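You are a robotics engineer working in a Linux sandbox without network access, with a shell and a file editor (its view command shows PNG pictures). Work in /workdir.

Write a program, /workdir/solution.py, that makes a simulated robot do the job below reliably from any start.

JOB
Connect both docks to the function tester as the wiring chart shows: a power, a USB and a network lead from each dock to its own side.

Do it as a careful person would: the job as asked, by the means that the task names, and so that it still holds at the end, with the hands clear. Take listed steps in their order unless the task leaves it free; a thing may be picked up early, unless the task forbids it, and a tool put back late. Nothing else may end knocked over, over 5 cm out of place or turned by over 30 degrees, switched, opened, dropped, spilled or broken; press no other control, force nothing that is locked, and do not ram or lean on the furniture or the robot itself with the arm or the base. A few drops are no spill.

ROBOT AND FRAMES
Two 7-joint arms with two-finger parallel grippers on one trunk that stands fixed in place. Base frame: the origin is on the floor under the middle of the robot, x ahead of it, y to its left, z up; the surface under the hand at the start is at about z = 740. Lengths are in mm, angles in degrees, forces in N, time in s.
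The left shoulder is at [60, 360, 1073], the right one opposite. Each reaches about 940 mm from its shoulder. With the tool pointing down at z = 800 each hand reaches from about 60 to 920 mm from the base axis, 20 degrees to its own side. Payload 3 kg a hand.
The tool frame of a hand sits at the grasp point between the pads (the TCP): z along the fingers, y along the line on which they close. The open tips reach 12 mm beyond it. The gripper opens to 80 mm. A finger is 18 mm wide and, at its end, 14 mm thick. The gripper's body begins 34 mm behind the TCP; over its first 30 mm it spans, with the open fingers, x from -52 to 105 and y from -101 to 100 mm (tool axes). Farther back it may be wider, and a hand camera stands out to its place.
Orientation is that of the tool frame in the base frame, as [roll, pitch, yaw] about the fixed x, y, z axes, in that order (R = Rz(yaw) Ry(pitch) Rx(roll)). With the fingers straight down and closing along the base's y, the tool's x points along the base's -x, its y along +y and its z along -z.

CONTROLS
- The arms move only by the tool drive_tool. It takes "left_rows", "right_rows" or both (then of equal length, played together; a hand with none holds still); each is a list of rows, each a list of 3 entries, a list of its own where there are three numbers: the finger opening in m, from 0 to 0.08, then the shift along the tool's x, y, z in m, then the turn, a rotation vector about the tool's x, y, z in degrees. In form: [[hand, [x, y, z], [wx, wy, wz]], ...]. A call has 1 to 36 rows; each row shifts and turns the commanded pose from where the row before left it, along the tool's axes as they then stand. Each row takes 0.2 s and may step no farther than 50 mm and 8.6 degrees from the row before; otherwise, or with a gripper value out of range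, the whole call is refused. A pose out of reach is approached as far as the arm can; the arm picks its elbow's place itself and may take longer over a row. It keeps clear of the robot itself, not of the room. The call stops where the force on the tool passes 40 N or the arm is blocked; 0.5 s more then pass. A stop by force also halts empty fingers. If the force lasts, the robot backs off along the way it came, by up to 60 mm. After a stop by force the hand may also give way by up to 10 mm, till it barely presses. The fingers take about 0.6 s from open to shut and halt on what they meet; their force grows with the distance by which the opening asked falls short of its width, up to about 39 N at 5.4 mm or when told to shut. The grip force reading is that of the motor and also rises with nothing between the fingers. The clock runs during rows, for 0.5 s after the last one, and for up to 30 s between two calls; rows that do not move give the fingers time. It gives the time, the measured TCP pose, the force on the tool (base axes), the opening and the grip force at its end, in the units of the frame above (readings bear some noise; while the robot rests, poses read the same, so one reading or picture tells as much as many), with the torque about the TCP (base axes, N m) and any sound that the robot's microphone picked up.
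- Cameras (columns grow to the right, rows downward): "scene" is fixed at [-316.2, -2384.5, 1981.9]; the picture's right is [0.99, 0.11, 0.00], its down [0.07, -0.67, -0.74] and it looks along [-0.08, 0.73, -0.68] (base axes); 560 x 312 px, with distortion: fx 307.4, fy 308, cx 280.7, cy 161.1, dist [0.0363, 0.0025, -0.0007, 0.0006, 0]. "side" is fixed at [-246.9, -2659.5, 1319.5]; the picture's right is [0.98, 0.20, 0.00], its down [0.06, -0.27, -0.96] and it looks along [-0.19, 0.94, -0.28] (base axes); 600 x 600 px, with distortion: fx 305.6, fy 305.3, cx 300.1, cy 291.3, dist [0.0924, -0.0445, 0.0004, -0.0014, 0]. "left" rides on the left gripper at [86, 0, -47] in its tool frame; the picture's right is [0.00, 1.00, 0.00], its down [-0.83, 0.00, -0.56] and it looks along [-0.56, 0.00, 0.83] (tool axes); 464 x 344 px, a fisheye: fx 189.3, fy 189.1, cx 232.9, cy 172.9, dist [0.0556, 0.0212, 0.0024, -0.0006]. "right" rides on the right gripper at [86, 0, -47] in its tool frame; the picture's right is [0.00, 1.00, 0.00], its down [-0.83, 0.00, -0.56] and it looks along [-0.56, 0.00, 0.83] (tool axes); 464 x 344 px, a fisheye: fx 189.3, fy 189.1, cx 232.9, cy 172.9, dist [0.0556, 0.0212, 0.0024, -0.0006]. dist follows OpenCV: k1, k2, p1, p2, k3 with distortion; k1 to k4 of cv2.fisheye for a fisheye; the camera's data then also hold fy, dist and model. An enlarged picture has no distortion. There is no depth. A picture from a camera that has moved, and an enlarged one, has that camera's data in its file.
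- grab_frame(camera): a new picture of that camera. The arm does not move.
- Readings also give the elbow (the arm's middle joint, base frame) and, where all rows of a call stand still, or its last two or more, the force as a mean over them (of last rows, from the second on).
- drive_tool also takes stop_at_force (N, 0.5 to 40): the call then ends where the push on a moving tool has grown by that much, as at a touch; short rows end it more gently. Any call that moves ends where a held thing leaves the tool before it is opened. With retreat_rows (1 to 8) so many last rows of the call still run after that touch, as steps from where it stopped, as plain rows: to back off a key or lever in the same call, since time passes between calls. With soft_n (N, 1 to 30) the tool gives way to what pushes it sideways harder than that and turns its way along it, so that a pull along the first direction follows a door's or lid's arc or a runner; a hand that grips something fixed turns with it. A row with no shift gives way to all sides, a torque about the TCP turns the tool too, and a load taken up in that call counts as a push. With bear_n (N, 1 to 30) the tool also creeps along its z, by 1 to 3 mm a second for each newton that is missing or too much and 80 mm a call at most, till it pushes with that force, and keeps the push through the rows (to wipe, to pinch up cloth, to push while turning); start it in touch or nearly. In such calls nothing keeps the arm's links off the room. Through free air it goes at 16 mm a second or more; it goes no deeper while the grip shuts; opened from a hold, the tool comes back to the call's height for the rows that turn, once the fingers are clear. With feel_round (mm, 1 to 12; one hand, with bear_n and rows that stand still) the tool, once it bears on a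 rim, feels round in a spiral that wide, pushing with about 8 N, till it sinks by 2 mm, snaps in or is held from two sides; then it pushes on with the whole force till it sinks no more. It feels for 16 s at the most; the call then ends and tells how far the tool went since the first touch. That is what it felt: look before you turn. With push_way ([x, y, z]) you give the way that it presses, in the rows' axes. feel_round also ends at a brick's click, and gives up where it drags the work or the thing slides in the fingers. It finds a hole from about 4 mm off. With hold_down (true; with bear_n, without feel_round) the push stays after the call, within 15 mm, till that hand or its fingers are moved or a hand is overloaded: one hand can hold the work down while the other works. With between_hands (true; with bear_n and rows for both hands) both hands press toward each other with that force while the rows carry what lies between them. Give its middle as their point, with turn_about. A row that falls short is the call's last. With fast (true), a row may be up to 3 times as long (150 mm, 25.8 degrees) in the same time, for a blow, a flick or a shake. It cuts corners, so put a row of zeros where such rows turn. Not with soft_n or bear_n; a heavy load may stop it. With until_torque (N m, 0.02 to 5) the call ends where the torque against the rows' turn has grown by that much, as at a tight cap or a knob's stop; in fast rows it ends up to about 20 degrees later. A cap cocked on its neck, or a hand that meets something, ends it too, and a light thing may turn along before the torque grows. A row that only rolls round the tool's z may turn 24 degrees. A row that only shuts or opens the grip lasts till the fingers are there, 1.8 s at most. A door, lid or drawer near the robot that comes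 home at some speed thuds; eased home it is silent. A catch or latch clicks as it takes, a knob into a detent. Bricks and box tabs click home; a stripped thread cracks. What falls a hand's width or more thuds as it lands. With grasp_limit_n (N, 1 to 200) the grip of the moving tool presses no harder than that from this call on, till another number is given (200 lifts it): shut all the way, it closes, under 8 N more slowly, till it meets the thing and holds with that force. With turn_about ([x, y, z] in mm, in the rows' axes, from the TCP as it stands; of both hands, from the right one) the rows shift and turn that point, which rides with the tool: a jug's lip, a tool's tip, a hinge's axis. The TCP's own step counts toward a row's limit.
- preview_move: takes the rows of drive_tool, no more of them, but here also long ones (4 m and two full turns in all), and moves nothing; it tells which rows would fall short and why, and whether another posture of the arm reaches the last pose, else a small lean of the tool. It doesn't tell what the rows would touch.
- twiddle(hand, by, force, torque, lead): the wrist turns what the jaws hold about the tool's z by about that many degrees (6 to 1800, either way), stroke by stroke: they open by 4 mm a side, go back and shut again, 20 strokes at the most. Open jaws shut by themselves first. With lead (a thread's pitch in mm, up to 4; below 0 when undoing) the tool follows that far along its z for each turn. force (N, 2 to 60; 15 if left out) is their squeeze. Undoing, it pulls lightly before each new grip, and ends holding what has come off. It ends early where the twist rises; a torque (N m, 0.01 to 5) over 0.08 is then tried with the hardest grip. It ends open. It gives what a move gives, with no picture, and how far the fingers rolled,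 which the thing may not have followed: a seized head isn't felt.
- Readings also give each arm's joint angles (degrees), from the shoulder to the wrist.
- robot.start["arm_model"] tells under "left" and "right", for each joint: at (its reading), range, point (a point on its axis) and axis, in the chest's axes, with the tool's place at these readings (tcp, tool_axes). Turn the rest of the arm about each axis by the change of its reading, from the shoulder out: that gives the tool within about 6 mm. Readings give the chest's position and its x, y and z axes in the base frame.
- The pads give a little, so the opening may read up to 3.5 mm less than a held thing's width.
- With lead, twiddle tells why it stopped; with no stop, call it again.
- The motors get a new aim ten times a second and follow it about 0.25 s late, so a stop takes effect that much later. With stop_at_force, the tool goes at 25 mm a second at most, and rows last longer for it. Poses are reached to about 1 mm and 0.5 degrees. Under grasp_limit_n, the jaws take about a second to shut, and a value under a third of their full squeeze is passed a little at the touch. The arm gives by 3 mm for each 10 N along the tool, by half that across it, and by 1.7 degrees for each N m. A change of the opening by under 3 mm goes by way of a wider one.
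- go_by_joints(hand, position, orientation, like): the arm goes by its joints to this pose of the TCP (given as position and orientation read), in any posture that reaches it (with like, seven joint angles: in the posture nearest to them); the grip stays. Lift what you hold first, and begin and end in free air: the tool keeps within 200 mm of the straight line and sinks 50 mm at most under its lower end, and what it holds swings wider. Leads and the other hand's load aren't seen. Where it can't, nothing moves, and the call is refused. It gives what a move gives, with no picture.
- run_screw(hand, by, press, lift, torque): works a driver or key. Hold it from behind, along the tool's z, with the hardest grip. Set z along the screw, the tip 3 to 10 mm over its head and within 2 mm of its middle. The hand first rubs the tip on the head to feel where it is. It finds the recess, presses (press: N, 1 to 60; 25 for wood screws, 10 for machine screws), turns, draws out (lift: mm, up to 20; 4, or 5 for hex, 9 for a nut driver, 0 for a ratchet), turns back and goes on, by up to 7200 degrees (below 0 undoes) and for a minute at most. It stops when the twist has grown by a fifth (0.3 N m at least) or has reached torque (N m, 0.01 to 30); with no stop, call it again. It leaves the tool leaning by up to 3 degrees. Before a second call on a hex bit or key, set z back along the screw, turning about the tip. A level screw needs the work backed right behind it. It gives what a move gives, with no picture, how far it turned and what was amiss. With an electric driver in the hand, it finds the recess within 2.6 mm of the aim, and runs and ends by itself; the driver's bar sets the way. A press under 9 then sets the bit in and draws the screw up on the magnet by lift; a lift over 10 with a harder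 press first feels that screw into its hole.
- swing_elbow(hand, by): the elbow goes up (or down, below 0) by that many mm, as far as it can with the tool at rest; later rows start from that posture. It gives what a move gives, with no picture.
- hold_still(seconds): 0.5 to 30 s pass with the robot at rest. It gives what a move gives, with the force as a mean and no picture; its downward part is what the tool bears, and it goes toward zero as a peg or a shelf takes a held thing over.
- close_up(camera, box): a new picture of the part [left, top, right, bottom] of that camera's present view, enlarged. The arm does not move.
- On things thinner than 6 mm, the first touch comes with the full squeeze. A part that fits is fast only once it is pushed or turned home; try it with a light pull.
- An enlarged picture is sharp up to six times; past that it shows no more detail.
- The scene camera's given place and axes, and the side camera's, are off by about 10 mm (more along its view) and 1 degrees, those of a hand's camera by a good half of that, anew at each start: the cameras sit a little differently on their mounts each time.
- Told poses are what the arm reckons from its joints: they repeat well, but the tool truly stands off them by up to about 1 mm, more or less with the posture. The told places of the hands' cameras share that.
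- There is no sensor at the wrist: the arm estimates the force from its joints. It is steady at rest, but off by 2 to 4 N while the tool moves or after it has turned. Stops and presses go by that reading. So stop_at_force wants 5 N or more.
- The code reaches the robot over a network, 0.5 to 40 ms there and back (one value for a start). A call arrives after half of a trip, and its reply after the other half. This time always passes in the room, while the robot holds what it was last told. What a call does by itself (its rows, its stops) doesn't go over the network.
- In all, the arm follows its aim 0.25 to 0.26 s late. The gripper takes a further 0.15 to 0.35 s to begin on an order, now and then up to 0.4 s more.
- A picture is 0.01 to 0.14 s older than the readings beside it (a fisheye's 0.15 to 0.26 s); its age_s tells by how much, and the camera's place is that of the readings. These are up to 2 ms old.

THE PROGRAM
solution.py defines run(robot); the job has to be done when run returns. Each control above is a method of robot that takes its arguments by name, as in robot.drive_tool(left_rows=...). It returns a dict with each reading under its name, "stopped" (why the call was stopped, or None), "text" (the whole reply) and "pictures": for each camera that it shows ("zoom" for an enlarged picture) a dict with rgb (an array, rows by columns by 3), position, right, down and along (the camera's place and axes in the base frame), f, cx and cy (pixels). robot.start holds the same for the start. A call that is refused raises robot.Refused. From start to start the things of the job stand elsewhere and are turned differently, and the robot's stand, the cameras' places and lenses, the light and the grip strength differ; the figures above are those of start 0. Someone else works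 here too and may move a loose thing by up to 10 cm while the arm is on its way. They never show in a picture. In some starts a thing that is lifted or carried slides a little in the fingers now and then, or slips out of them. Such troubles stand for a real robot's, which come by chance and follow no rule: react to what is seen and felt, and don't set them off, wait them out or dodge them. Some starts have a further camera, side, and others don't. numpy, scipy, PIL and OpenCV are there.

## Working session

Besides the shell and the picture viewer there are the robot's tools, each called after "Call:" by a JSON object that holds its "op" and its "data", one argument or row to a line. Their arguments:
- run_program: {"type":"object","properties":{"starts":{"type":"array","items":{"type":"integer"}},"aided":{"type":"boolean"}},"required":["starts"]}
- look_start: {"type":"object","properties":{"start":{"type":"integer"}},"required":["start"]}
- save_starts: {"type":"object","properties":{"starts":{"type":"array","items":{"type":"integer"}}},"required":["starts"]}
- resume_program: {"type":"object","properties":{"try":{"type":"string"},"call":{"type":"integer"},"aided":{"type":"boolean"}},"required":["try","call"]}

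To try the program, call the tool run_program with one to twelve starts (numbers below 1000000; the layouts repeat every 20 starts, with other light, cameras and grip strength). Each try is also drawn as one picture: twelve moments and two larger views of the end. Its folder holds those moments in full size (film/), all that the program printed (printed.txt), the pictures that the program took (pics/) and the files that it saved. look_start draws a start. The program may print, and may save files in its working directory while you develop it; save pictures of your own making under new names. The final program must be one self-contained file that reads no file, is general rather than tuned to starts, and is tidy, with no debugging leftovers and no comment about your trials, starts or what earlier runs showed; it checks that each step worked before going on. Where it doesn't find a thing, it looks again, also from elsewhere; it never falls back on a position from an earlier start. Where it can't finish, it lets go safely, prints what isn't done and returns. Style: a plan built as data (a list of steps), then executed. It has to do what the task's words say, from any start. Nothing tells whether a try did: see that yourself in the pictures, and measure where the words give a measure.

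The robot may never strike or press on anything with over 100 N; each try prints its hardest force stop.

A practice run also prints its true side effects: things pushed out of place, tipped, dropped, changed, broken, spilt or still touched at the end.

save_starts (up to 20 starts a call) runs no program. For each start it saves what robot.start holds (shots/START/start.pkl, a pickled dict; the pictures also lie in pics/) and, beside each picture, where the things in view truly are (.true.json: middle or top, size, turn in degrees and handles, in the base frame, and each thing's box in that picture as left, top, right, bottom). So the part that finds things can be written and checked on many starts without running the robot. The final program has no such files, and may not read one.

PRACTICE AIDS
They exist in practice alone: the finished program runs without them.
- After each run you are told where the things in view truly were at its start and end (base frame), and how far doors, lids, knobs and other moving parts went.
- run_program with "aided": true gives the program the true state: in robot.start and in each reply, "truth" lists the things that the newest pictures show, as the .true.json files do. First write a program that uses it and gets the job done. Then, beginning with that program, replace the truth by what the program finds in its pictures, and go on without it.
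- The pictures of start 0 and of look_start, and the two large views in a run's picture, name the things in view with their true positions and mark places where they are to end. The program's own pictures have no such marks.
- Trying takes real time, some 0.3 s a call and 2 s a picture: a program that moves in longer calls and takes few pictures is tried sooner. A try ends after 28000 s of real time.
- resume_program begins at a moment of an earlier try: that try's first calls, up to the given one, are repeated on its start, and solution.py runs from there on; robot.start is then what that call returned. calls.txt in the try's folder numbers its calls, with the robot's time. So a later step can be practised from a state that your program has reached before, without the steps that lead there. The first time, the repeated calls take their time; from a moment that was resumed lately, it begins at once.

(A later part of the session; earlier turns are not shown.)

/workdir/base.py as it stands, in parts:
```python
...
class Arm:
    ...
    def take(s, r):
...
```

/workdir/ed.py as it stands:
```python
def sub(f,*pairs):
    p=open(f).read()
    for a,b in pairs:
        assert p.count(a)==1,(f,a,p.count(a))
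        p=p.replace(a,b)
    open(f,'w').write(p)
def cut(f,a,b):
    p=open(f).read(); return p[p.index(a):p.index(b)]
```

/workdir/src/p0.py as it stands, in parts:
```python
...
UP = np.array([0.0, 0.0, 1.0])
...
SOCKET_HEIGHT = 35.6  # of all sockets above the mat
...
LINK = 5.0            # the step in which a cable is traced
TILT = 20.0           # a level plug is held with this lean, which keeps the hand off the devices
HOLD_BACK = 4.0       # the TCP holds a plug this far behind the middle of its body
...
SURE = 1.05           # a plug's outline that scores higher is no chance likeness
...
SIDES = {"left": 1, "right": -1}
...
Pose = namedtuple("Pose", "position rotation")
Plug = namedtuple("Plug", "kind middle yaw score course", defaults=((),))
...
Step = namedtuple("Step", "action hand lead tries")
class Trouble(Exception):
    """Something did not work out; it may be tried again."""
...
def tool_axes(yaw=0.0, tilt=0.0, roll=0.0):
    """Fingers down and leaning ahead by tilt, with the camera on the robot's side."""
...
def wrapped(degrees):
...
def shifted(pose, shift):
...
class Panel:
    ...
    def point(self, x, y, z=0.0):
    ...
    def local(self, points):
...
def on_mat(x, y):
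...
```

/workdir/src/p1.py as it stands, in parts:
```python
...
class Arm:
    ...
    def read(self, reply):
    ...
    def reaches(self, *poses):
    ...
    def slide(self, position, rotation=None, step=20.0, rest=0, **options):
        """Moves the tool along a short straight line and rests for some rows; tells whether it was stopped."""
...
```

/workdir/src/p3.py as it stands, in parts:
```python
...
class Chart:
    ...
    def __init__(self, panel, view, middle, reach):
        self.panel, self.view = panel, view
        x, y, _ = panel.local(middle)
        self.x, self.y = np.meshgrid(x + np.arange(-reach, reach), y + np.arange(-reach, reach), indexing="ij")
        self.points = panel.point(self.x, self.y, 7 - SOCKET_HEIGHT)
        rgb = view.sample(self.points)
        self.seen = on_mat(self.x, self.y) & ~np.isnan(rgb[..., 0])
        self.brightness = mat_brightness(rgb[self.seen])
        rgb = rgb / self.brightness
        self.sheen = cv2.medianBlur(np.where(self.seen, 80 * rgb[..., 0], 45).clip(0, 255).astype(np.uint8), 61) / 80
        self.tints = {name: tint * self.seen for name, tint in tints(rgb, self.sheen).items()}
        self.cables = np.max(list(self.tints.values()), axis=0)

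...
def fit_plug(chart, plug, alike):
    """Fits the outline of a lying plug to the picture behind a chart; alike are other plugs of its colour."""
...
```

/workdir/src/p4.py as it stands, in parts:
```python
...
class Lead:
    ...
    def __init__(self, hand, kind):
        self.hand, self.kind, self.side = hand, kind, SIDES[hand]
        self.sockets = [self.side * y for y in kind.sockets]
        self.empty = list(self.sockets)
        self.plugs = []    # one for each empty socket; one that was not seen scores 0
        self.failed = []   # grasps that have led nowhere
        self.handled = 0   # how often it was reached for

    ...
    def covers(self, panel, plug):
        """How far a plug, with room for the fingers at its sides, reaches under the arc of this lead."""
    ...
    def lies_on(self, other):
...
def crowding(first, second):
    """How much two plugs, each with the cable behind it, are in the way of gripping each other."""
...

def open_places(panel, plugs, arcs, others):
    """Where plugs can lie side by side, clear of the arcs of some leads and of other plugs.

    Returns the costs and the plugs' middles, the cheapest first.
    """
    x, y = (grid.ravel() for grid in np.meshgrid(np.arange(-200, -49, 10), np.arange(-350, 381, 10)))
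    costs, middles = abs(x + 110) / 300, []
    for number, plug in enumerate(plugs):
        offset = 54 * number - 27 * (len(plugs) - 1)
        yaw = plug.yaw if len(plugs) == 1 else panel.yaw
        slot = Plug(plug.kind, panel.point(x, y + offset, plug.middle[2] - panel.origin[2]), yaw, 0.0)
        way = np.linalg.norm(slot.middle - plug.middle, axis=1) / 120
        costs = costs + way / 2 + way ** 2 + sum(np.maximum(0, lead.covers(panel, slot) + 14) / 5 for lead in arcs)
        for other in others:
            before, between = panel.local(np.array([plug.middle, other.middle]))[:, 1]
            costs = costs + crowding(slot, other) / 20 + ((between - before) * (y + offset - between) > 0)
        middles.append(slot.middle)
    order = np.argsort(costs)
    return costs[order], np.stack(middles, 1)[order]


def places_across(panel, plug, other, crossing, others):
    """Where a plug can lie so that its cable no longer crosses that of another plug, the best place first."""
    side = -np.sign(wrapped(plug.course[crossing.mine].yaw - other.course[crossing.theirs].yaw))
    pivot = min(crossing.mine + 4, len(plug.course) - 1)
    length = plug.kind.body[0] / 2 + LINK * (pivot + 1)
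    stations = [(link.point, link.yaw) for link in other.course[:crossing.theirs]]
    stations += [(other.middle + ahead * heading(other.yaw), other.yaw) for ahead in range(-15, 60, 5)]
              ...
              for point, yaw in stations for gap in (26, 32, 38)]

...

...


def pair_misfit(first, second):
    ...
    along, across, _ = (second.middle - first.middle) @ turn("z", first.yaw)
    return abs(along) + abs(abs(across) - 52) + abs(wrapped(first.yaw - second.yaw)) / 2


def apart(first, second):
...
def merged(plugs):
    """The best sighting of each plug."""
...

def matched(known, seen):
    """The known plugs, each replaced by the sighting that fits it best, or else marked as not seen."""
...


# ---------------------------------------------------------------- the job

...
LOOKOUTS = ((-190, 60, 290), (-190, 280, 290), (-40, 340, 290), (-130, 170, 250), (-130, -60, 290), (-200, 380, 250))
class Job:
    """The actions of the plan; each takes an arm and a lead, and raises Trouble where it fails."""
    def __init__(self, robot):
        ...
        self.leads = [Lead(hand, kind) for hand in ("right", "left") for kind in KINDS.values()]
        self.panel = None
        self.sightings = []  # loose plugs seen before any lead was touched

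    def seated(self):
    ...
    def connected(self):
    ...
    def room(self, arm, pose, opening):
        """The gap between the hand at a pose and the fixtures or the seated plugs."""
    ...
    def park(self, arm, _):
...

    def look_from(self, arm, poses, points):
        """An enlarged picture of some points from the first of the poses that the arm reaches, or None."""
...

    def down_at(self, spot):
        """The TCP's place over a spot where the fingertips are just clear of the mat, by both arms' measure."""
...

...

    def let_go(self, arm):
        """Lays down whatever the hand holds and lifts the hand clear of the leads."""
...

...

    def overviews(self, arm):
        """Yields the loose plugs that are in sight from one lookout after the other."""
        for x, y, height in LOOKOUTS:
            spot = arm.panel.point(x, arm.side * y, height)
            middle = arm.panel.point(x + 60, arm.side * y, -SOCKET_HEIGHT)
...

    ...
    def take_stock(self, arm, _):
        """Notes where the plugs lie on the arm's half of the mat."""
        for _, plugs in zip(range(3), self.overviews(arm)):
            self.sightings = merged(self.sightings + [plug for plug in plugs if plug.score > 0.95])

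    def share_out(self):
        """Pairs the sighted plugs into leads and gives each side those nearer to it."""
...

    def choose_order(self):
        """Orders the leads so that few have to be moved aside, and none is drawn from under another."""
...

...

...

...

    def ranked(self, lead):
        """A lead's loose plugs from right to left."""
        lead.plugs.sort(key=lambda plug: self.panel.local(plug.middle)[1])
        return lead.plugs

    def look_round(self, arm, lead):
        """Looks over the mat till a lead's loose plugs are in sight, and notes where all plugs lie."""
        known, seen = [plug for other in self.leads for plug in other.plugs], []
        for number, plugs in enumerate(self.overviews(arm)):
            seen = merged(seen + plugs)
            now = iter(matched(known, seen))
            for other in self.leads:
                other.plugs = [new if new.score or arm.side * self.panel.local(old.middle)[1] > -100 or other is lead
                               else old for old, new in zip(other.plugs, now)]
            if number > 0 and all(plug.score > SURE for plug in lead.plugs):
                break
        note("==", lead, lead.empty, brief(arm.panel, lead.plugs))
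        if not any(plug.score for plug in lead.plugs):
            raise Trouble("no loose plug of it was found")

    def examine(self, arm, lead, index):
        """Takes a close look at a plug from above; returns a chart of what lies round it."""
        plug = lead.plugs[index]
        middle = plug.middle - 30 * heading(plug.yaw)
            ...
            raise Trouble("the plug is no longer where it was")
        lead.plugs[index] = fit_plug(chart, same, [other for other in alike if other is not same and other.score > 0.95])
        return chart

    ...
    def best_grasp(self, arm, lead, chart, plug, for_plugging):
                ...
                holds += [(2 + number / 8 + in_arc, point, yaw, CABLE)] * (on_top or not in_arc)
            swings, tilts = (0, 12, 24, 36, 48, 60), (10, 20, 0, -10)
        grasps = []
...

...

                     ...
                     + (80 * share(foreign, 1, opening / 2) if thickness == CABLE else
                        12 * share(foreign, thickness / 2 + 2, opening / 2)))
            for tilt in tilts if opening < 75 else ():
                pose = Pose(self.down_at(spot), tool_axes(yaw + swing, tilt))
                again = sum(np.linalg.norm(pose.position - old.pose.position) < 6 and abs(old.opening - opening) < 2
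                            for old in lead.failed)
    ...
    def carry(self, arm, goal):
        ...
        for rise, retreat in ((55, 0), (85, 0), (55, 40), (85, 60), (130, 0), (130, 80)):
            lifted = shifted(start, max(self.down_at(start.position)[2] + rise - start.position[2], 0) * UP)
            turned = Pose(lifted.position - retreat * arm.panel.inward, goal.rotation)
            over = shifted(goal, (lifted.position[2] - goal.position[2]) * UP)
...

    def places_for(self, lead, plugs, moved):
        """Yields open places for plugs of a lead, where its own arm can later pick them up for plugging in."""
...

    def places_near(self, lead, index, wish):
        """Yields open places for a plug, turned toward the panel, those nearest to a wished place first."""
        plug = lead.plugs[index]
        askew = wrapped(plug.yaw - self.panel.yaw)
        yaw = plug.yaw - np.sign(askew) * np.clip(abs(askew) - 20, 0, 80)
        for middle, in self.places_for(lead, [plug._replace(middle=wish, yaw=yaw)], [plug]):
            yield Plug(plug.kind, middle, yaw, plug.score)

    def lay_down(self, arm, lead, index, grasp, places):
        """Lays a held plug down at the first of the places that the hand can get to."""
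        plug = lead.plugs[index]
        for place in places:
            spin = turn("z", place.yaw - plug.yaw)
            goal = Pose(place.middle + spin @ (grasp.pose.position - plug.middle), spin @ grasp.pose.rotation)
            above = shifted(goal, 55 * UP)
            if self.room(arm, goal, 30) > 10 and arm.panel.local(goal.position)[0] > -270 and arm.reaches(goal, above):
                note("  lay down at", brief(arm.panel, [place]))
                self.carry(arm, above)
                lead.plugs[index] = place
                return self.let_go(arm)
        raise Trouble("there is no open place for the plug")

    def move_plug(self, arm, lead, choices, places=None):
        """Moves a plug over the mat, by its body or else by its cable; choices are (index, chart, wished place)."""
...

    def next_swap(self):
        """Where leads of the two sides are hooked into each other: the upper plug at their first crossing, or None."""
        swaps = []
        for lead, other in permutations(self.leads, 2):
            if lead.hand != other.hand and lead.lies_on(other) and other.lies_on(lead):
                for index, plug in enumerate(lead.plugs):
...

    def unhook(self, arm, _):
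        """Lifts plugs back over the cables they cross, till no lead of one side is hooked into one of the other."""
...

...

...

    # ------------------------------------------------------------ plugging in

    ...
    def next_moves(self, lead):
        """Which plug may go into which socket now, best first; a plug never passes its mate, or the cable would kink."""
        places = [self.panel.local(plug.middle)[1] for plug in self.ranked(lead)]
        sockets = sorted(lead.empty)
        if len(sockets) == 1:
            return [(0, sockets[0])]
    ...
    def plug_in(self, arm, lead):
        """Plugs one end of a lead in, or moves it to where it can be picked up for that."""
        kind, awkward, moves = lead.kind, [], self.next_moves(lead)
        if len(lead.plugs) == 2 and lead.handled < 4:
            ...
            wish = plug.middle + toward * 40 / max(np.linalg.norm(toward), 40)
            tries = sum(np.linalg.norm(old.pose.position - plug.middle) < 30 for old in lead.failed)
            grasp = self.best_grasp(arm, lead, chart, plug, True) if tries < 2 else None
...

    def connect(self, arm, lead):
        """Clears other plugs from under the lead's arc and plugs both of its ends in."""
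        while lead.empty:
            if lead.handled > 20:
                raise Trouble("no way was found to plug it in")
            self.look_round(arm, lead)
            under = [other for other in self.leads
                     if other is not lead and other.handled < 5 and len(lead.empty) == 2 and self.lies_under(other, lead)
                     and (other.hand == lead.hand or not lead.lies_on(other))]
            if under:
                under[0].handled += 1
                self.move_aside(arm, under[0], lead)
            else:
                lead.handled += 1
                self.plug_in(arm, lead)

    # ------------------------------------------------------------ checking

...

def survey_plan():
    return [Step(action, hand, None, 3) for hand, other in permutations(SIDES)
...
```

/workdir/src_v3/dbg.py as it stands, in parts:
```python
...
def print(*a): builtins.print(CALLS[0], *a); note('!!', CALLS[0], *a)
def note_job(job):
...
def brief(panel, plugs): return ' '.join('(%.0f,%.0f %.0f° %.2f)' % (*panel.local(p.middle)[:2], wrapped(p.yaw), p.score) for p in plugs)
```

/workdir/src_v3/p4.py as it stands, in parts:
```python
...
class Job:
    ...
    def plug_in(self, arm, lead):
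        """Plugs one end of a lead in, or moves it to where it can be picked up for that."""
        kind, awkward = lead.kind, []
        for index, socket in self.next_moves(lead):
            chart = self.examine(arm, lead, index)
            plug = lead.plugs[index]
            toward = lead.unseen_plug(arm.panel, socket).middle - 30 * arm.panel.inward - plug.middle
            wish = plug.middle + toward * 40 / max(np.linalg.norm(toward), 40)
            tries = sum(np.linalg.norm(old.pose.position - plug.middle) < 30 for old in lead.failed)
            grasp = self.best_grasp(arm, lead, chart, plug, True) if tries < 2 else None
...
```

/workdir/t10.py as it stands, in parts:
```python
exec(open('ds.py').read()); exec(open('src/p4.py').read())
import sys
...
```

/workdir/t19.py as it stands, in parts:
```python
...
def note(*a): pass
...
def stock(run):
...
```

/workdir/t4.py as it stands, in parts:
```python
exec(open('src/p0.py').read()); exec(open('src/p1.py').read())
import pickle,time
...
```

```bash
cd /workdir && rm -rf src_v4 && cp -r src src_v4 && python3 - <<'E'
from ed import *
f='src/p4.py'
sub(f,
('''        self.plugs = []    # one for each empty socket; one that was not seen scores 0
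''','''        self.plugs = []    # one for each empty socket; one that was not seen scores 0
        self.berth = None  # where its plugs are laid out, from right to left
'''),
(cut(f,'def open_places(','def places_across('),'''def next_shift(places, berth):
    """Which of a lead's two plugs to move toward its berth, and where to; all in the panel's frame.

    One plug never gets far ahead of its mate or close to it, or the cable would kink.
    """
    errors, shifts = (berth - places) * (1, 1, 0), []
    for index, outward in ((0, -1), (1, 1)):
        lag = errors[1 - index]
        ahead = lag * 85 / max(np.linalg.norm(lag), 85)
        ahead[1] = outward * max(outward * ahead[1], -10)
        gain = np.linalg.norm(errors[index]) - np.linalg.norm(lag - ahead)
        shifts.append((gain, index, berth[index] - lag + ahead))
    gain, index, wish = max(shifts, key=lambda shift: shift[0])
    return (index, wish) if gain > 12 and (abs(errors[:, :2]) > (22, 16)).any() else None


'''),
(cut(f,'def matched(','# ---------------------------------------------------------------- the job'),'''def matched(known, ranges, seen):
    """For each known plug the sighting within its range that fits it best, or None."""
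    costs = np.ones((len(known), len(seen) + len(known)))
    for (row, old), (column, new) in product(enumerate(known), enumerate(seen)):
        ruled_out = old.kind is not new.kind or apart(old, new) > ranges[row]
        costs[row, column] = apart(old, new) / 500 + 3 * max(0, 1.15 - new.score) + 9 * ruled_out
    return [seen[column] if column < len(seen) else None for column in linear_sum_assignment(costs)[1]]


'''),
('''        self.panel = None
        self.sightings''','''        self.panel = None
        self.active = None   # the arm that is at work; the other is parked
        self.sightings'''),
('''    def look_from(self, arm, poses, points):''','''    def take(self, hand):
        """The arm of one side, with the other one out of its way."""
        if self.active is not self.arms[hand]:
            self.park(next(arm for arm in self.arms.values() if arm.hand != hand), None)
            self.active = self.arms[hand]
        return self.active

    def look_from(self, arm, poses, points):'''),
(cut(f,'    def down_at(','    def let_go('),'''    def down_at(self, spot, rotation):
        """The pose over a spot where the fingertips are just clear of the mat, by both arms' measure."""
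        mat_z = np.mean([arm.panel.mat_z for arm in self.arms.values()])
        return Pose(np.array([*spot[:2], mat_z + abs(rotation[2]) @ (9, 0, 12) + 0.7]), rotation)

    def lower(self, arm, spot):
        """Lets the fingertips down to the mat, or to just above whatever they meet."""
        goal = self.down_at(spot, arm.aim.rotation).position
        if (arm.slide(goal + 16 * UP, step=5, stop_at_force=9)
                or arm.slide(goal, step=1.5, rest=1, stop_at_force=6)):
            arm.slide(np.array([*spot[:2], arm.pose.position[2] + 0.7]), rest=1)

'''),
('''    def overviews(self, arm):
        """Yields the loose plugs that are in sight from one lookout after the other."""
        for x, y, height in LOOKOUTS:
''','''    def overviews(self, arm, lookouts):
        """Yields the loose plugs that are in sight from one lookout after the other."""
        for x, y, height in lookouts:
'''),
('zip(range(3), self.overviews(arm))','zip(range(3), self.overviews(arm, LOOKOUTS))'),
(cut(f,'    def choose_order(','    def examine('),'''    def ranked(self, lead):
        """The places of a lead's loose plugs in the panel's frame; it sorts them from right to left."""
        lead.plugs.sort(key=lambda plug: self.panel.local(plug.middle)[1])
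        return self.panel.local(np.array([plug.middle for plug in lead.plugs]))

    def look_round(self, arm, lead):
        """Looks over the mat till a lead's loose plugs are in sight, and notes where the plugs lie."""
        slots = [(other, index) for other in self.leads for index in range(len(other.plugs))]
        known, seen = [other.plugs[index] for other, index in slots], []
        x, y, _ = self.ranked(lead).mean(0)
        lookout = (np.clip(x - 90, -200, -110), np.clip(arm.side * y, 0, 320), 290)
        for plugs in self.overviews(arm, (lookout,) + LOOKOUTS):
            seen = merged(seen + plugs)
            now = matched(known, [500 if other is lead else 130 for other, _ in slots], seen)
            for (other, index), old, new in zip(slots, known, now):
                other.plugs[index] = new or (old._replace(score=0.0) if other is lead else old)
            if all(plug.score > SURE for plug in lead.plugs):
                break
        note("==", lead, lead.empty, brief(arm.panel, lead.plugs))
        if not any(plug.score for plug in lead.plugs):
            raise Trouble("no loose plug of the %s was found" % lead)

'''),
('''        lead.plugs[index] = fit_plug(chart, same, [other for other in alike if other is not same and other.score > 0.95])
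''','''        fitted = fit_plug(chart, same, [other for other in alike if other is not same and other.score > 0.95])
        lead.plugs[index] = fitted
'''),
('''            swings, tilts = (0, 12, 24, 36, 48, 60), (10, 20, 0, -10)''','''            swings, tilts = (0, 12, 24, 36, 48, 60), (5, 20, -10)'''),
('''                        12 * share(foreign, thickness / 2 + 2, opening / 2)))''','''                        (60 if self.seated() else 20) * share(foreign, thickness / 2 + 2, opening / 2)))'''),
('''                pose = Pose(self.down_at(spot), tool_axes(yaw + swing, tilt))
''','''                pose = self.down_at(spot, tool_axes(yaw + swing, tilt))
'''),
('''            lifted = shifted(start, max(self.down_at(start.position)[2] + rise - start.position[2], 0) * UP)
''','''            lifted = shifted(start, max(self.down_at(*start).position[2] + rise - start.position[2], 0) * UP)
'''),
(cut(f,'    def places_for(','    def lay_down('),'''    def places_near(self, lead, index, wish):
        """Yields open places where a plug can be picked up for plugging in, those nearest to a wished place first."""
        arm, plug = self.arms[lead.hand], lead.plugs[index]
        askew = wrapped(plug.yaw - self.panel.yaw)
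        x, y = (grid.ravel() for grid in np.meshgrid(wish[0] + np.arange(-120, 121, 8), wish[1] + np.arange(-96, 97, 8)))
        grid = Plug(plug.kind, self.panel.point(x, y, plug.middle[2] - self.panel.origin[2]),
                    plug.yaw - np.clip(askew, -80, 80), plug.score)
        costs = np.hypot(x - wish[0], y - wish[1]) / 20
        costs += sum(np.maximum(0, arc.covers(self.panel, grid) + 10) / 5 for arc in self.connected())
        costs += sum(crowding(grid, one) / 20 for other in self.leads for one in other.plugs if one is not plug)
        allowed = (x > -215) & (x < -45)
        if len(lead.plugs) == 2:
            own, mate = self.panel.local(np.array([plug.middle, lead.plugs[1 - index].middle]))[:, 1]
            allowed &= (y - mate) * np.sign(own - mate) > 25
        for socket in set(lead.sockets) - set(lead.empty):
            allowed &= (np.hypot(x + 30, y - socket) < 250) & ((y - socket) * np.sign(lead.empty[0] - socket) > -20)
        for middle in grid.middle[allowed][np.argsort(costs[allowed])]:
            pose = self.down_at(middle - 10 * arm.panel.inward, tool_axes(arm.panel.yaw, TILT))
            if self.room(arm, pose, 30) > 4 and arm.reaches(pose):
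                yield grid._replace(middle=middle)

'''),
('''            if self.room(arm, goal, 30) > 10 and arm.panel''','''            if self.room(arm, goal, 30) > 4 and arm.panel'''),
('''    def next_swap(self):
        """Where leads of the two sides are hooked''','''    # ------------------------------------------------------------ sorting the leads out

    def next_swap(self):
        """Where two leads are hooked'''),
('''            if lead.hand != other.hand and lead.lies_on(other)''','''            if lead.lies_on(other)'''),
(cut(f,'    def unhook(','    # ------------------------------------------------------------ plugging in'),'''    def unhook(self, *_):
        """Lifts plugs back over the cables they cross, till no lead is hooked into another."""
        for _ in range(6):
            swap = self.next_swap()
            if swap is None:
                return
            lead, index, end, crossing = swap
            others = [plug for other in self.leads for plug in other.plugs if plug is not lead.plugs[index]]
            note("unhook", lead, crossing)
            self.shift(self.take(lead.hand), lead, index, None,
                       places_across(self.panel, lead.plugs[index], end, crossing, others))

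    def shift(self, arm, lead, index, wish, places=None):
        """Moves one plug and looks at what came of it."""
        try:
            self.move_plug(arm, lead, [(index, self.examine(arm, lead, index), wish)], places)
        finally:
            self.let_go(arm)
            self.look_round(arm, lead)

    def allot_berths(self):
        """Gives each side's leads three places side by side, and orders the leads for connecting.

        The middle one is connected first; no lead's arc then covers the plugs of another.
        """
        order = []
        for arm in (self.arms["right"], self.arms["left"]):
            inner, between, outer = sorted((lead for lead in self.leads if lead.hand == arm.hand),
                                           key=lambda lead: arm.side * self.ranked(lead)[:, 1].mean())
            beyond = between.kind.sockets[1] + 60
            for lead, low, high in ((between, (-140, 136), (-80, 154)), (outer, (-150, beyond), (-120, beyond + 12)),
                                    (inner, (-190, 50), (-160, 56))):
                x, y = np.clip(self.ranked(lead).mean(0)[:2] * (1, arm.side), low, high) * (1, arm.side)
                while min(np.linalg.norm((self.panel.point(x, y + half) - arm.chain.points[0])[:2])
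                          for half in (-SPAN / 2, SPAN / 2)) < NEAREST:
                    x += 5
                lead.berth = np.array([(x, y - SPAN / 2, 0), (x, y + SPAN / 2, 0)])
                order.append(lead)
                note("berth", lead, round(x), round(y))
        self.leads = order

    def astray(self):
        """The leads that are not in their berths; first those that lie on top and whose berth is free."""
        def hindrance(lead):
            slots = [Plug(lead.kind, self.panel.point(*place), self.panel.yaw, 0) for place in lead.berth]
            return sum(3 * other.lies_on(lead) + sum(crowding(*pair) for pair in product(slots, other.plugs)) / 60
                       for other in waiting if other is not lead) + 0.3 * (lead.hand != hand)

        waiting = [lead for lead in self.leads if next_shift(self.ranked(lead), lead.berth)]
        order, hand = [], self.active.hand
        while waiting:
            order.append(min(waiting, key=hindrance))
            waiting.remove(order[-1])
            hand = order[-1].hand
        return order

    def lay_out(self, arm, lead):
        """Brings a lead to its berth, one plug at a time."""
        self.look_round(arm, lead)
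        for _ in range(6):
            shift = next_shift(self.ranked(lead), lead.berth)
            if shift is None:
                return
            self.shift(arm, lead, *shift)

'''),
('''        places = [self.panel.local(plug.middle)[1] for plug in self.ranked(lead)]
        sockets = sorted(lead.empty)
''','''        places, sockets = self.ranked(lead)[:, 1], sorted(lead.empty)
'''),
(cut(f,'        kind, awkward, moves = ','            tries = sum('),'''        kind, awkward = lead.kind, []
        for index, socket in self.next_moves(lead):
            chart = self.examine(arm, lead, index)
            plug = lead.plugs[index]
            x, y, _ = self.panel.local(plug.middle)
            wish = (np.clip(x, -170, -115), y + np.clip(socket - y, -30, 30))
'''),
(cut(f,'    def connect(self','    # ------------------------------------------------------------ checking'),'''    def connect(self, arm, lead):
        """Plugs both ends of a lead in; before that it moves any lead away that has strayed under its arc."""
        while lead.empty:
            lead.handled += 1
            if lead.handled > 24:
                raise Trouble("no way was found to plug it in")
            self.look_round(arm, lead)
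            strays = [other for other in self.leads if other is not lead and len(other.empty) == 2
                      and any(lead.covers(self.panel, plug) > 6 for plug in other.plugs)]
            if strays and len(lead.empty) == 2 and lead.handled < 3:
                self.lay_out(arm, strays[0])
            else:
                self.plug_in(arm, lead)

'''),
(open(f).read()[open(f).read().index('def survey_plan():'):],'''def survey_plan(_):
    return [Step(action, hand, None, 3) for hand in SIDES for action in ("survey", "take_stock")]


def unhooking_plan(job):
    return [Step("unhook", job.active.hand, None, 3)]


def laying_plan(job):
    return [Step("lay_out", lead.hand, lead, 4) for lead in job.astray()]


def wiring_plan(job):
    plan = []
    for hand in ("right", "left"):
        plan += [Step("connect", hand, lead, 12) for lead in job.leads if lead.hand == hand]
        plan += [Step("inspect", hand, None, 5)]
    return plan + [Step("inspect", "right", None, 5), Step("park", "right", None, 3)]


def execute(job, plan):
    """Carries out the steps, letting go safely after each failed try; returns the steps that never worked."""
    undone = []
    for step in plan:
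        for _ in range(step.tries):
            try:
                getattr(job, step.action)(job.take(step.hand), step.lead)
                break
            except Trouble as trouble:
                print("%s %s: %s" % (step.action, step.lead or step.hand, trouble))
            try:
                job.let_go(job.active)
            except Trouble as trouble:
                print("letting go: %s" % trouble)
        else:
            undone.append(step)
    return undone


def run(robot):
    job = Job(robot)
    note_job(job)
    undone = execute(job, survey_plan(job))
    if all(arm.panel for arm in job.arms.values()):
        job.share_out()
        job.allot_berths()
        for make_plan in (unhooking_plan, laying_plan, unhooking_plan, laying_plan, wiring_plan):
            undone = execute(job, make_plan(job))
    remarks = ["the %s is not plugged in" % lead for lead in job.leads if lead.empty]
    remarks += ["%s %s" % (step.action, step.hand) for step in undone if step.lead is None]
    print("Not done: " + "; ".join(remarks) if remarks else "All six leads are plugged in.")
'''))
sub(f,('''        x, y, _ = self.ranked(lead).mean(0)
        lookout''','''        lookout'''),
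('''        slots = [(other, index) for other in self.leads for index''','''        x, y, _ = self.ranked(lead).mean(0)
        slots = [(other, index) for other in self.leads for index'''))
sub('src/p0.py',("TILT = 20.0 ","SPAN = 52.0           # between the plugs of a lead that is laid out in a U\nNEAREST = 365.0       # nearer to its shoulder an arm cannot well take a plug for plugging in\nTILT = 20.0 "))
sub(f,('abs(abs(across) - 52)','abs(abs(across) - SPAN)'))
sub('src/p3.py',('''        self.seen = on_mat(self.x, self.y) & ~np.isnan(rgb[..., 0])
''','''        eye = panel.local(view.origin)
        share = 70 / (eye[2] + SOCKET_HEIGHT)  # of the line of sight, where it is as high as the docks
        behind_dock = (self.x > 0) & (abs(self.y + share * (eye[1] - self.y)) < 283) & (self.x + share * (eye[0] - self.x) > 0)
        self.seen = on_mat(self.x, self.y) & ~behind_dock & ~np.isnan(rgb[..., 0])
'''))
E
sh build.sh; cat > t23.py <<'E'
from t19 import *
for run in sys.argv[1:]:
    job,charts=stock(run); job.active=job.arms['right']; job.allot_berths(); s=job.next_swap()
    print(run,'swap' if s else '', end=' ')
    for l in job.astray():
        print('\n   ',l,brief(job.panel,l.plugs),'berth',l.berth.mean(0)[:2].round(),end=': ')
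        for k in range(6):
            sh=next_shift(job.ranked(l),l.berth)
            if not sh: break
            pl=next(job.places_near(l,*sh),None)
            if pl is None: print('NONE',end=''); break
            l.plugs[sh[0]]=pl; print('%d(%d,%d)'%(sh[0],*job.panel.local(pl.middle)[:2]),end=' ')
    print(' left:',[str(l) for l in job.astray()])
E
python3 t23.py 019_start14 019_start12 018_start2 017_start3 019_start18 018_start0 | sed 's/ lead//g; s/ 1\.[0-9]*)/)/g'
```

```text
019_start14 swap 
    right power (-55,-184 0°) (-56,-131 0°) berth [ -80. -154.]: 0(-79,-180) 1(-80,-127) 
    right network (24,-368 -30°) (46,-321 -30°) berth [-115. -256.]: 1(-48,-271) 0(-74,-313) 1(-115,-229) 0(-91,-282) 0(-91,-282) 0(-91,-282) 
    left USB (-149,240 24°) (-172,287 24°) berth [-100.  316.]: 1(-67,342) 0(-83,274) 1(-67,342) 1(-67,342) 1(-67,342) 1(-67,342) 
    left power (-61,36 12°) (-62,87 12°) berth [-160.   56.]: 0(-146,30) 1(-160,74) 
    right USB (-95,-71 -18°) (-81,-21 -18°) berth [-160.  -50.]: 1(-160,-24) 0(-160,-76)  left: ['right network', 'left USB']
019_start12  
    right network (-72,-263 -24°) (-71,-220 -12°) berth [-120. -244.]: 1(-112,-226) 0(-119,-270) 
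    right USB (-56,-54 -12°) (-46,-4 -12°) berth [-160.  -50.]: 1(-138,-11) 0(-160,-76) 
    left USB (-69,247 -24°) (-46,293 -24°) berth [-120.  316.]: 1(-120,342) 0(-120,290) 
    left power (-91,45 -24°) (-70,94 -18°) berth [-160.   56.]: 1(-160,87) 0(-160,30)  left: []
018_start2  
    right network (-41,-314 6°) (-46,-262 6°) berth [-120. -256.]: 1(-119,-230) 0(-119,-282) 
    right USB (-78,-70 -24°) (-55,-24 -24°) berth [-160.  -50.]: 1(-160,-24) 0(-160,-76) 
    left USB (-129,166 6°) (-138,216 6°) berth [-133.  316.]: 1(-132,303) 0(-133,261) 1(-133,342) 0(-133,290) 
    left network (-24,133 30°) (-49,179 30°) berth [-80. 154.]: 0(-80,128) 1(-80,180) 
    left power (-124,45 -18°) (-109,95 -18°) berth [-160.   56.]: 1(-159,87) 0(-160,30)  left: []
017_start3  
    right network (78,-371 24°) (55,-324 24°) berth [-120. -292.]: 0(-49,-350) 1(-119,-266) 0(-120,-318) 
    left USB (-39,168 0°) (-40,222 6°) berth [-120.  316.]: 1(-85,291) 0(-120,249) 1(-120,342) 0(-119,290) 
    left network (-174,59 6°) (-179,110 6°) berth [-140.  136.]: 1(-140,162) 0(-139,110) 
    left power (-65,47 30°) (-93,90 30°) berth [-160.   56.]: 0(-160,30) 1(-160,74) 
    right USB (-78,-157 -24°) (-56,-110 -24°) berth [ -80. -136.]: 1(-79,-110) 
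    right power (-184,-100 0°) (-186,-47 0°) berth [-185.  -56.]: 1(-184,-30) 0(-184,-74)  left: []
019_start18  
    right network (42,-363 12°) (32,-312 12°) berth [-115. -256.]: 1(-49,-272) 0(-74,-314) 1(-114,-230) 0(-91,-274) 0(-91,-274) 0(-91,-274) 
    right USB (-58,-86 -30°) (-34,-41 -30°) berth [-160.  -56.]: 1(-142,-30) 0(-159,-82) 
    left USB (-136,246 -18°) (-122,295 -18°) berth [-99. 316.]: 1(-67,342) 0(-83,274) 1(-67,342) 1(-67,342) 1(-67,342) 1(-67,342) 
    left power (-70,16 -12°) (-60,68 -6°) berth [-160.   50.]: 1(-154,75) 0(-160,24)  left: ['right network', 'left USB']
018_start0  
    right network (-80,-301 -18°) (-63,-252 -18°) berth [-120. -256.]: 1(-120,-229) 0(-119,-282) 
    right USB (-116,-67 0°) (-120,-13 6°) berth [-160.  -50.]: 0(-160,-76) 1(-160,-24) 
    left USB (-75,245 -18°) (-61,297 -12°) berth [-120.  316.]: 1(-111,342) 0(-119,290) 
    left network (-171,54 12°) (-180,106 12°) berth [-140.  136.]: 1(-140,162) 0(-140,118) 
    left power (-94,31 -6°) (-90,83 -6°) berth [-160.   56.]: 1(-160,82) 0(-160,30)  left: []
```

```bash
cd /workdir && wc -l src/*.py && cat src/p0.py src/p1.py
```

```text
   23 src/dbg.py
  140 src/p0.py
  168 src/p1.py
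  116 src/p2.py
  213 src/p3.py
  722 src/p4.py
   67 src/x_phys.py
   31 src/x_survey.py
   71 src/x_tol.py
   65 src/x_tray.py
 1616 total
"""Wires both docks to the function tester: a power, a USB and a network lead for each side.

Each arm measures the sockets and its own camera, picks the plugs from the mat one by one, pushes each
home till it snaps, and inspects its work. Lengths are in mm, angles in degrees and forces in N.
"""
from collections import namedtuple
from itertools import combinations, permutations, product

import cv2
import numpy as np
from scipy.optimize import least_squares, linear_sum_assignment
from scipy.spatial.transform import Rotation

UP = np.array([0.0, 0.0, 1.0])
CAMERA = np.array([86.0, 0.0, -47.0])  # a hand camera's place in the tool frame
BENCH_Z = 740.0       # rough height of the bench, to begin the search with
SOCKET_HEIGHT = 35.6  # of all sockets above the mat
WALL = 530.0          # from the tester's middle to the wall on its left
CABLE = 4.0           # a cable's thickness
LINK = 5.0            # the step in which a cable is traced
SPAN = 52.0           # between the plugs of a lead that is laid out in a U
NEAREST = 365.0       # nearer to its shoulder an arm cannot well take a plug for plugging in
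TILT = 20.0           # a level plug is held with this lean, which keeps the hand off the devices
HOLD_BACK = 4.0       # the TCP holds a plug this far behind the middle of its body
TIP = 14.6            # the fingertips reach this far below the TCP
SURE = 1.05           # a plug's outline that scores higher is no chance likeness
HIDDEN = 0.35         # a cable that shows less of its width lies under another
SIDES = {"left": 1, "right": -1}

# body, nose: length, width, height; hole: half width, half height;
# sockets: distance from the tester's middle to its own socket and to the dock's, as the chart pairs them;
# sag: how far the connected lead reaches out from the panel.
Kind = namedtuple("Kind", "name body nose hole sockets sag")
KINDS = {kind.name: kind for kind in (
    Kind("power", (28.0, 12.0, 12.0), (9.0, 5.5, 5.5), (3.0, 3.0), (104.0, 184.0), 175.0),
    Kind("USB", (28.0, 17.0, 9.0), (9.0, 12.0, 4.5), (6.3, 2.6), (68.0, 220.0), 160.0),
    Kind("network", (26.0, 15.0, 14.0), (13.0, 11.7, 8.0), (6.2, 4.4), (32.0, 256.0), 135.0))}

Pose = namedtuple("Pose", "position rotation")
Plug = namedtuple("Plug", "kind middle yaw score course", defaults=((),))
Link = namedtuple("Link", "point yaw shown")  # of a cable; yaw points back to the plug, shown is the visible share
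Crossing = namedtuple("Crossing", "mine theirs on_top")  # with the numbers of the two cables' links
Grasp = namedtuple("Grasp", "cost pose opening thickness")
Step = namedtuple("Step", "action hand lead tries")


class Trouble(Exception):
    """Something did not work out; it may be tried again."""


# ---------------------------------------------------------------- geometry

def turn(axis, degrees):
    return cv2.Rodrigues(np.radians(float(degrees)) * np.eye(3)["xyz".index(axis)])[0]


def tool_axes(yaw=0.0, tilt=0.0, roll=0.0):
    """Fingers down and leaning ahead by tilt, with the camera on the robot's side."""
    return turn("z", yaw) @ turn("x", roll) @ turn("y", -tilt) @ np.diag([-1.0, 1.0, -1.0])


def tool_yaw(rotation):
    return np.degrees(np.arctan2(-rotation[0, 1], rotation[1, 1]))


def heading(yaw):
    return np.array([np.cos(np.radians(yaw)), np.sin(np.radians(yaw)), 0.0])


def wrapped(degrees):
    return (degrees + 180.0) % 360.0 - 180.0


def shifted(pose, shift):
    return Pose(pose.position + shift, pose.rotation)


def corners(along, width, height):
    return np.array(list(product(along, (-width / 2, width / 2), (-height / 2, height / 2))))


def waypoints(start, end, longest, widest):
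    """Evenly spaced poses on the straight way between two poses, the first one left out."""
    shift = end.position - start.position
    spin = Rotation.from_matrix(start.rotation.T @ end.rotation).as_rotvec()
    count = int(max(np.linalg.norm(shift) / longest, np.degrees(np.linalg.norm(spin)) / widest)) + 1
    return [Pose(start.position + shift * k / count, start.rotation @ cv2.Rodrigues(spin * k / count)[0])
            for k in range(1, count + 1)]


def aimed(target, distance, yaw, elevation, tilt, roll=0.0):
    """The pose from which the hand's camera sees the target from a given distance and direction."""
    rotation = tool_axes(yaw, tilt, roll)
    sight = np.cos(np.radians(elevation)) * heading(yaw) - np.sin(np.radians(elevation)) * UP
    return Pose(target - distance * sight - rotation @ CAMERA, rotation)


class Panel:
    """The common front of tester and docks, at the sockets' height; x runs into the devices, y to the left."""

    def __init__(self, x, y, z, yaw):
        self.yaw = yaw
        self.origin = np.array([x, y, z])
        self.axes = turn("z", yaw)
        self.inward = self.axes[:, 0]
        self.mat_z = z - SOCKET_HEIGHT

    def point(self, x, y, z=0.0):
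        return self.origin + np.stack(np.broadcast_arrays(x, y, z), -1) @ self.axes.T

    def local(self, points):
        return (points - self.origin) @ self.axes


# Boxes in the panel's frame (x range, y range, height above the mat): tester, wall, tray, docks and terminals.
FIXTURES = [((0, 110), (-129, 129), 84), ((-900, 400), (WALL, 900), 900), ((-255, 400), (-900, -432), 36)] + [
    (x, sorted((side * inner, side * outer)), top) for side in (1, -1)
    for x, inner, outer, top in (((0, 219), 160, 280, 60), ((12, 219), 170, 270, 100), ((25, 219), 165, 275, 116))]

# Points on the gripper's body and its camera, in the tool frame.
HAND = [(side * x, y, z) for side in (1, -1) for x, z in ((17, -34), (25, -46), (31, -64), (31, -95))
        for y in range(-100, 101, 10)] + [
    (x, side * y, z) for side in (1, 0, -1)
    for x, y, z in ((-52, 16, -47), (-52, 16, -65), (-52, 16, -82), (95, 10, -50), (109, 10, -70), (76, 10, -63))]


def on_mat(x, y):
    return (x > -280) & (y > -418) & (y < WALL - 5) & ((x < -2) | (abs(y) > 283))


def clearance(panel, boxes, pose, opening):
    """The gap between the hand at a pose and the nearest of the boxes."""
    fingers = [(x, side * (opening / 2 + y), z) for x in (-9, 9) for side in (1, -1)
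               for y, z in ((0, 10), (7, 10), (14, 10), (0, 0), (15, 0), (0, -12), (19, -12), (26, -34))]
    points = panel.local(pose.position + np.array(HAND + fingers) @ pose.rotation.T) + SOCKET_HEIGHT * UP
    low = np.array([(x[0], y[0], -50) for x, y, _ in boxes])[:, None]
    high = np.array([(x[1], y[1], top) for x, y, top in boxes])[:, None]
    beyond = np.maximum(low - points, points - high)
    return (np.linalg.norm(np.maximum(beyond, 0), axis=-1) + np.minimum(beyond.max(-1), 0)).min()


# ---------------------------------------------------------------- arms

class Chain:
    """An arm's kinematics, for choosing a posture that is clear of the joints' limits and of the wall."""

    def __init__(self, start, hand, side):
        model = start["arm_model"][hand]
        self.side = side
        self.home = np.array(model["at"])
        self.low, self.high = np.array(model["range"]).T
        self.points = np.array(model["point"]) + start["chest position"]
        self.axes = np.array(model["axis"]) / np.linalg.norm(model["axis"], axis=1)[:, None]
        self.tcp = np.array(model["tcp"]) + start["chest position"]
        self.tool = np.array(model["tool_axes"]).T
        self.elbow_room = 400.0

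    def forward(self, angles):
        turns = Rotation.from_rotvec(self.axes * (angles - self.home)[:, None], degrees=True).as_matrix()
        rotation, shift, joints = np.eye(3), np.zeros(3), []
        for point, step in zip(self.points, turns):
            joints.append(rotation @ point + shift)
            shift = shift + rotation @ (point - step @ point)
            rotation = rotation @ step
        outward = self.side * np.array(joints)[2:5, 1] - self.elbow_room
        return rotation @ self.tcp + shift, rotation @ self.tool, outward

    def posture(self, pose):
        """Joint angles with the elbow turned inward and the wrist flat, or None where there are none."""
        def misfit(angles):
            tcp, axes, outward = self.forward(angles)
            room = np.minimum(angles - self.low, self.high - angles)
            return np.concatenate([tcp - pose.position, 300 * cv2.Rodrigues(axes @ pose.rotation.T)[0].ravel(),
                                   np.logaddexp(0, outward / 20 + 1), np.logaddexp(0, 3 - room / 3),
                                   [0.015 * angles[4], 0.006 * angles[2]]])

        offset = pose.position - self.points[0]
        bearing = -self.side * np.degrees(np.arctan2(offset[1], offset[0]))
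        angles = np.array([bearing + 15, 25, -15, 135, 0, 15, bearing + self.side * tool_yaw(pose.rotation)])
        for attempt in range(40):
            errors = misfit(angles)
            slopes = np.stack([misfit(angles + nudge) - errors for nudge in 0.01 * np.eye(7)], 1) / 0.01
            step = -np.linalg.solve(slopes.T @ slopes + 1e-4 * 1.25 ** attempt * np.eye(7), slopes.T @ errors)
            angles = angles + step / max(1.0, abs(step).max() / 15)
            if abs(step).max() < 0.3:
                break
        reached = np.linalg.norm(misfit(angles)[:6]) < 1.5 and self.forward(angles)[2].max() < 0
        inside = (angles > self.low + 3).all() and (angles < self.high - 3).all()
        plain = angles[1] > -70 and abs(angles[2]) < 85 and abs(angles[4]) < 80
        return angles if reached and inside and plain else None


class Arm:
    """One arm with its gripper and its hand camera."""

    def __init__(self, robot, hand):
        self.robot, self.hand = robot, hand
        self.side = SIDES[hand]
        self.chain = Chain(robot.start, hand, self.side)
        self.panel, self.mount = None, np.zeros(6)
        self.opening, self.snaps = 80.0, 0
        self.read(robot.start)
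        self.aim = self.pose
        self.lens = (robot.start["pictures"][hand], self.pose)

    def read(self, reply):
        rotation = Rotation.from_euler("xyz", reply[self.hand + "_orientation"], degrees=True).as_matrix()
        self.pose = Pose(np.array(reply[self.hand + "_position"], float), rotation)
        self.force = np.array(reply[self.hand + "_contact_force"], float)
        self.width = reply[self.hand + "_width"]
        self.angles = np.array(reply[self.hand + "_joint angles"], float)
        self.snaps += "snap" in str(reply.get("heard"))
        note_reply(self, reply)
        return reply["stopped"]

    def call(self, control, **arguments):
        """Runs a control that moves the arm; tells whether it was stopped."""
        try:
            stopped = self.read(getattr(self.robot, control)(**arguments))
        except self.robot.Refused as refusal:
            self.aim = self.pose
            raise Trouble("a move was refused: %s" % refusal)
        if stopped or np.linalg.norm(self.pose.position - self.aim.position) > 10:
            self.aim = self.pose
        return bool(stopped)

    def reaches(self, *poses):
        return all(self.chain.posture(pose) is not None for pose in poses)

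    def travel(self, *poses):
        """Goes through free air along straight lines, in short hops that each have a chosen posture."""
        if not self.reaches(poses[-1]):
            raise Trouble("the %s arm cannot reach there" % self.hand)
        legs = zip((self.aim,) + poses, poses)
        for hop in [hop for start, end in legs for hop in waypoints(start, end, 130.0, 30.0)]:
            for lean in (0, 8, 16, 26):
                goal = Pose(hop.position, hop.rotation @ turn("y", lean))
                posture = self.chain.posture(goal)
                if posture is not None:
                    self.hop(goal, posture)
                    break

    def hop(self, goal, posture):
        count = int(abs(posture - self.angles).max() / 35) + 1
        start, before = self.aim, self.angles
        spin = cv2.Rodrigues(start.rotation.T @ goal.rotation)[0]
        for share in np.arange(1, count + 1) / count:
            self.aim = pose = Pose(start.position + share * (goal.position - start.position),
                                   start.rotation @ cv2.Rodrigues(share * spin)[0])
            orientation = Rotation.from_matrix(pose.rotation).as_euler("xyz", degrees=True)
            try:
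                stopped = self.call("go_by_joints", hand=self.hand, position=pose.position.tolist(),
                                    orientation=orientation.tolist(), like=(before + share * (posture - before)).tolist())
            except Trouble:
                note("  refused hop", start.position, pose.position, self.angles, posture)
                stopped = self.slide(*pose, step=8, rest=1)
            if stopped or np.linalg.norm(self.pose.position - pose.position) > 10:
                raise Trouble("the %s arm was stopped on its way" % self.hand)

    def slide(self, position, rotation=None, step=20.0, rest=0, **options):
        """Moves the tool along a short straight line and rests for some rows; tells whether it was stopped."""
        goal = Pose(position, self.aim.rotation if rotation is None else rotation)
        step = max(step, np.linalg.norm(position - self.aim.position) / 33)
        return self.drive(waypoints(self.aim, goal, step, 3.0) + [goal] * rest, **options)

    def drive(self, poses, **options):
        rows = [[self.opening / 1000, (start.rotation.T @ (end.position - start.position) / 1000).round(7).tolist(),
                 Rotation.from_matrix(start.rotation.T @ end.rotation).as_rotvec(degrees=True).round(4).tolist()]
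                for start, end in zip([self.aim] + poses, poses)]
        self.aim = poses[-1]
        return self.call("drive_tool", **{self.hand + "_rows": rows}, **options)

    def bear(self, way, force, **options):
        """Creeps along a direction of the base frame till the tool pushes with that force."""
        self.drive([self.aim] * 8, bear_n=force, push_way=(self.pose.rotation.T @ way).tolist(), **options)
        self.aim = self.pose

    def grip(self, opening):
        self.opening = opening
        self.drive([self.aim] * 2)

    def is_loaded(self):
        return self.opening == 0 and self.width > 2

    def holds(self, thickness):
        """Tells whether the fingers are shut on something that thick; a network plug on its side is 1 mm thinner."""
        give = 1.45 if thickness == KINDS["network"].body[1] else 2.4
        return self.opening == 0 and -give < self.width - thickness < 1.0

    def settle(self):
        self.call("hold_still", seconds=0.5)

    def look(self):
        return View(self.robot.grab_frame(camera=self.hand)["pictures"][self.hand], self.mount)

    def look_at(self, points):
        """An enlarged picture that shows the given points."""
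        picture, pose = self.lens
        moved = self.pose.rotation @ pose.rotation.T
        camera = dict(picture, position=self.pose.position + moved @ (picture["position"] - pose.position))
        camera.update({name: moved @ picture[name] for name in ("right", "down", "along")})
        pixels = View(camera, self.mount).project(points)
        size = np.array(picture["rgb"].shape[1::-1])
        low = np.clip(pixels.min(0), (60, 20), size - (80, 40))
        high = np.clip(pixels.max(0), low + 12, size - (60, 20))
        box = [int(value) for value in (*low, *(high + 1))]
        return View(self.robot.close_up(camera=self.hand, box=box)["pictures"]["zoom"], self.mount)
```

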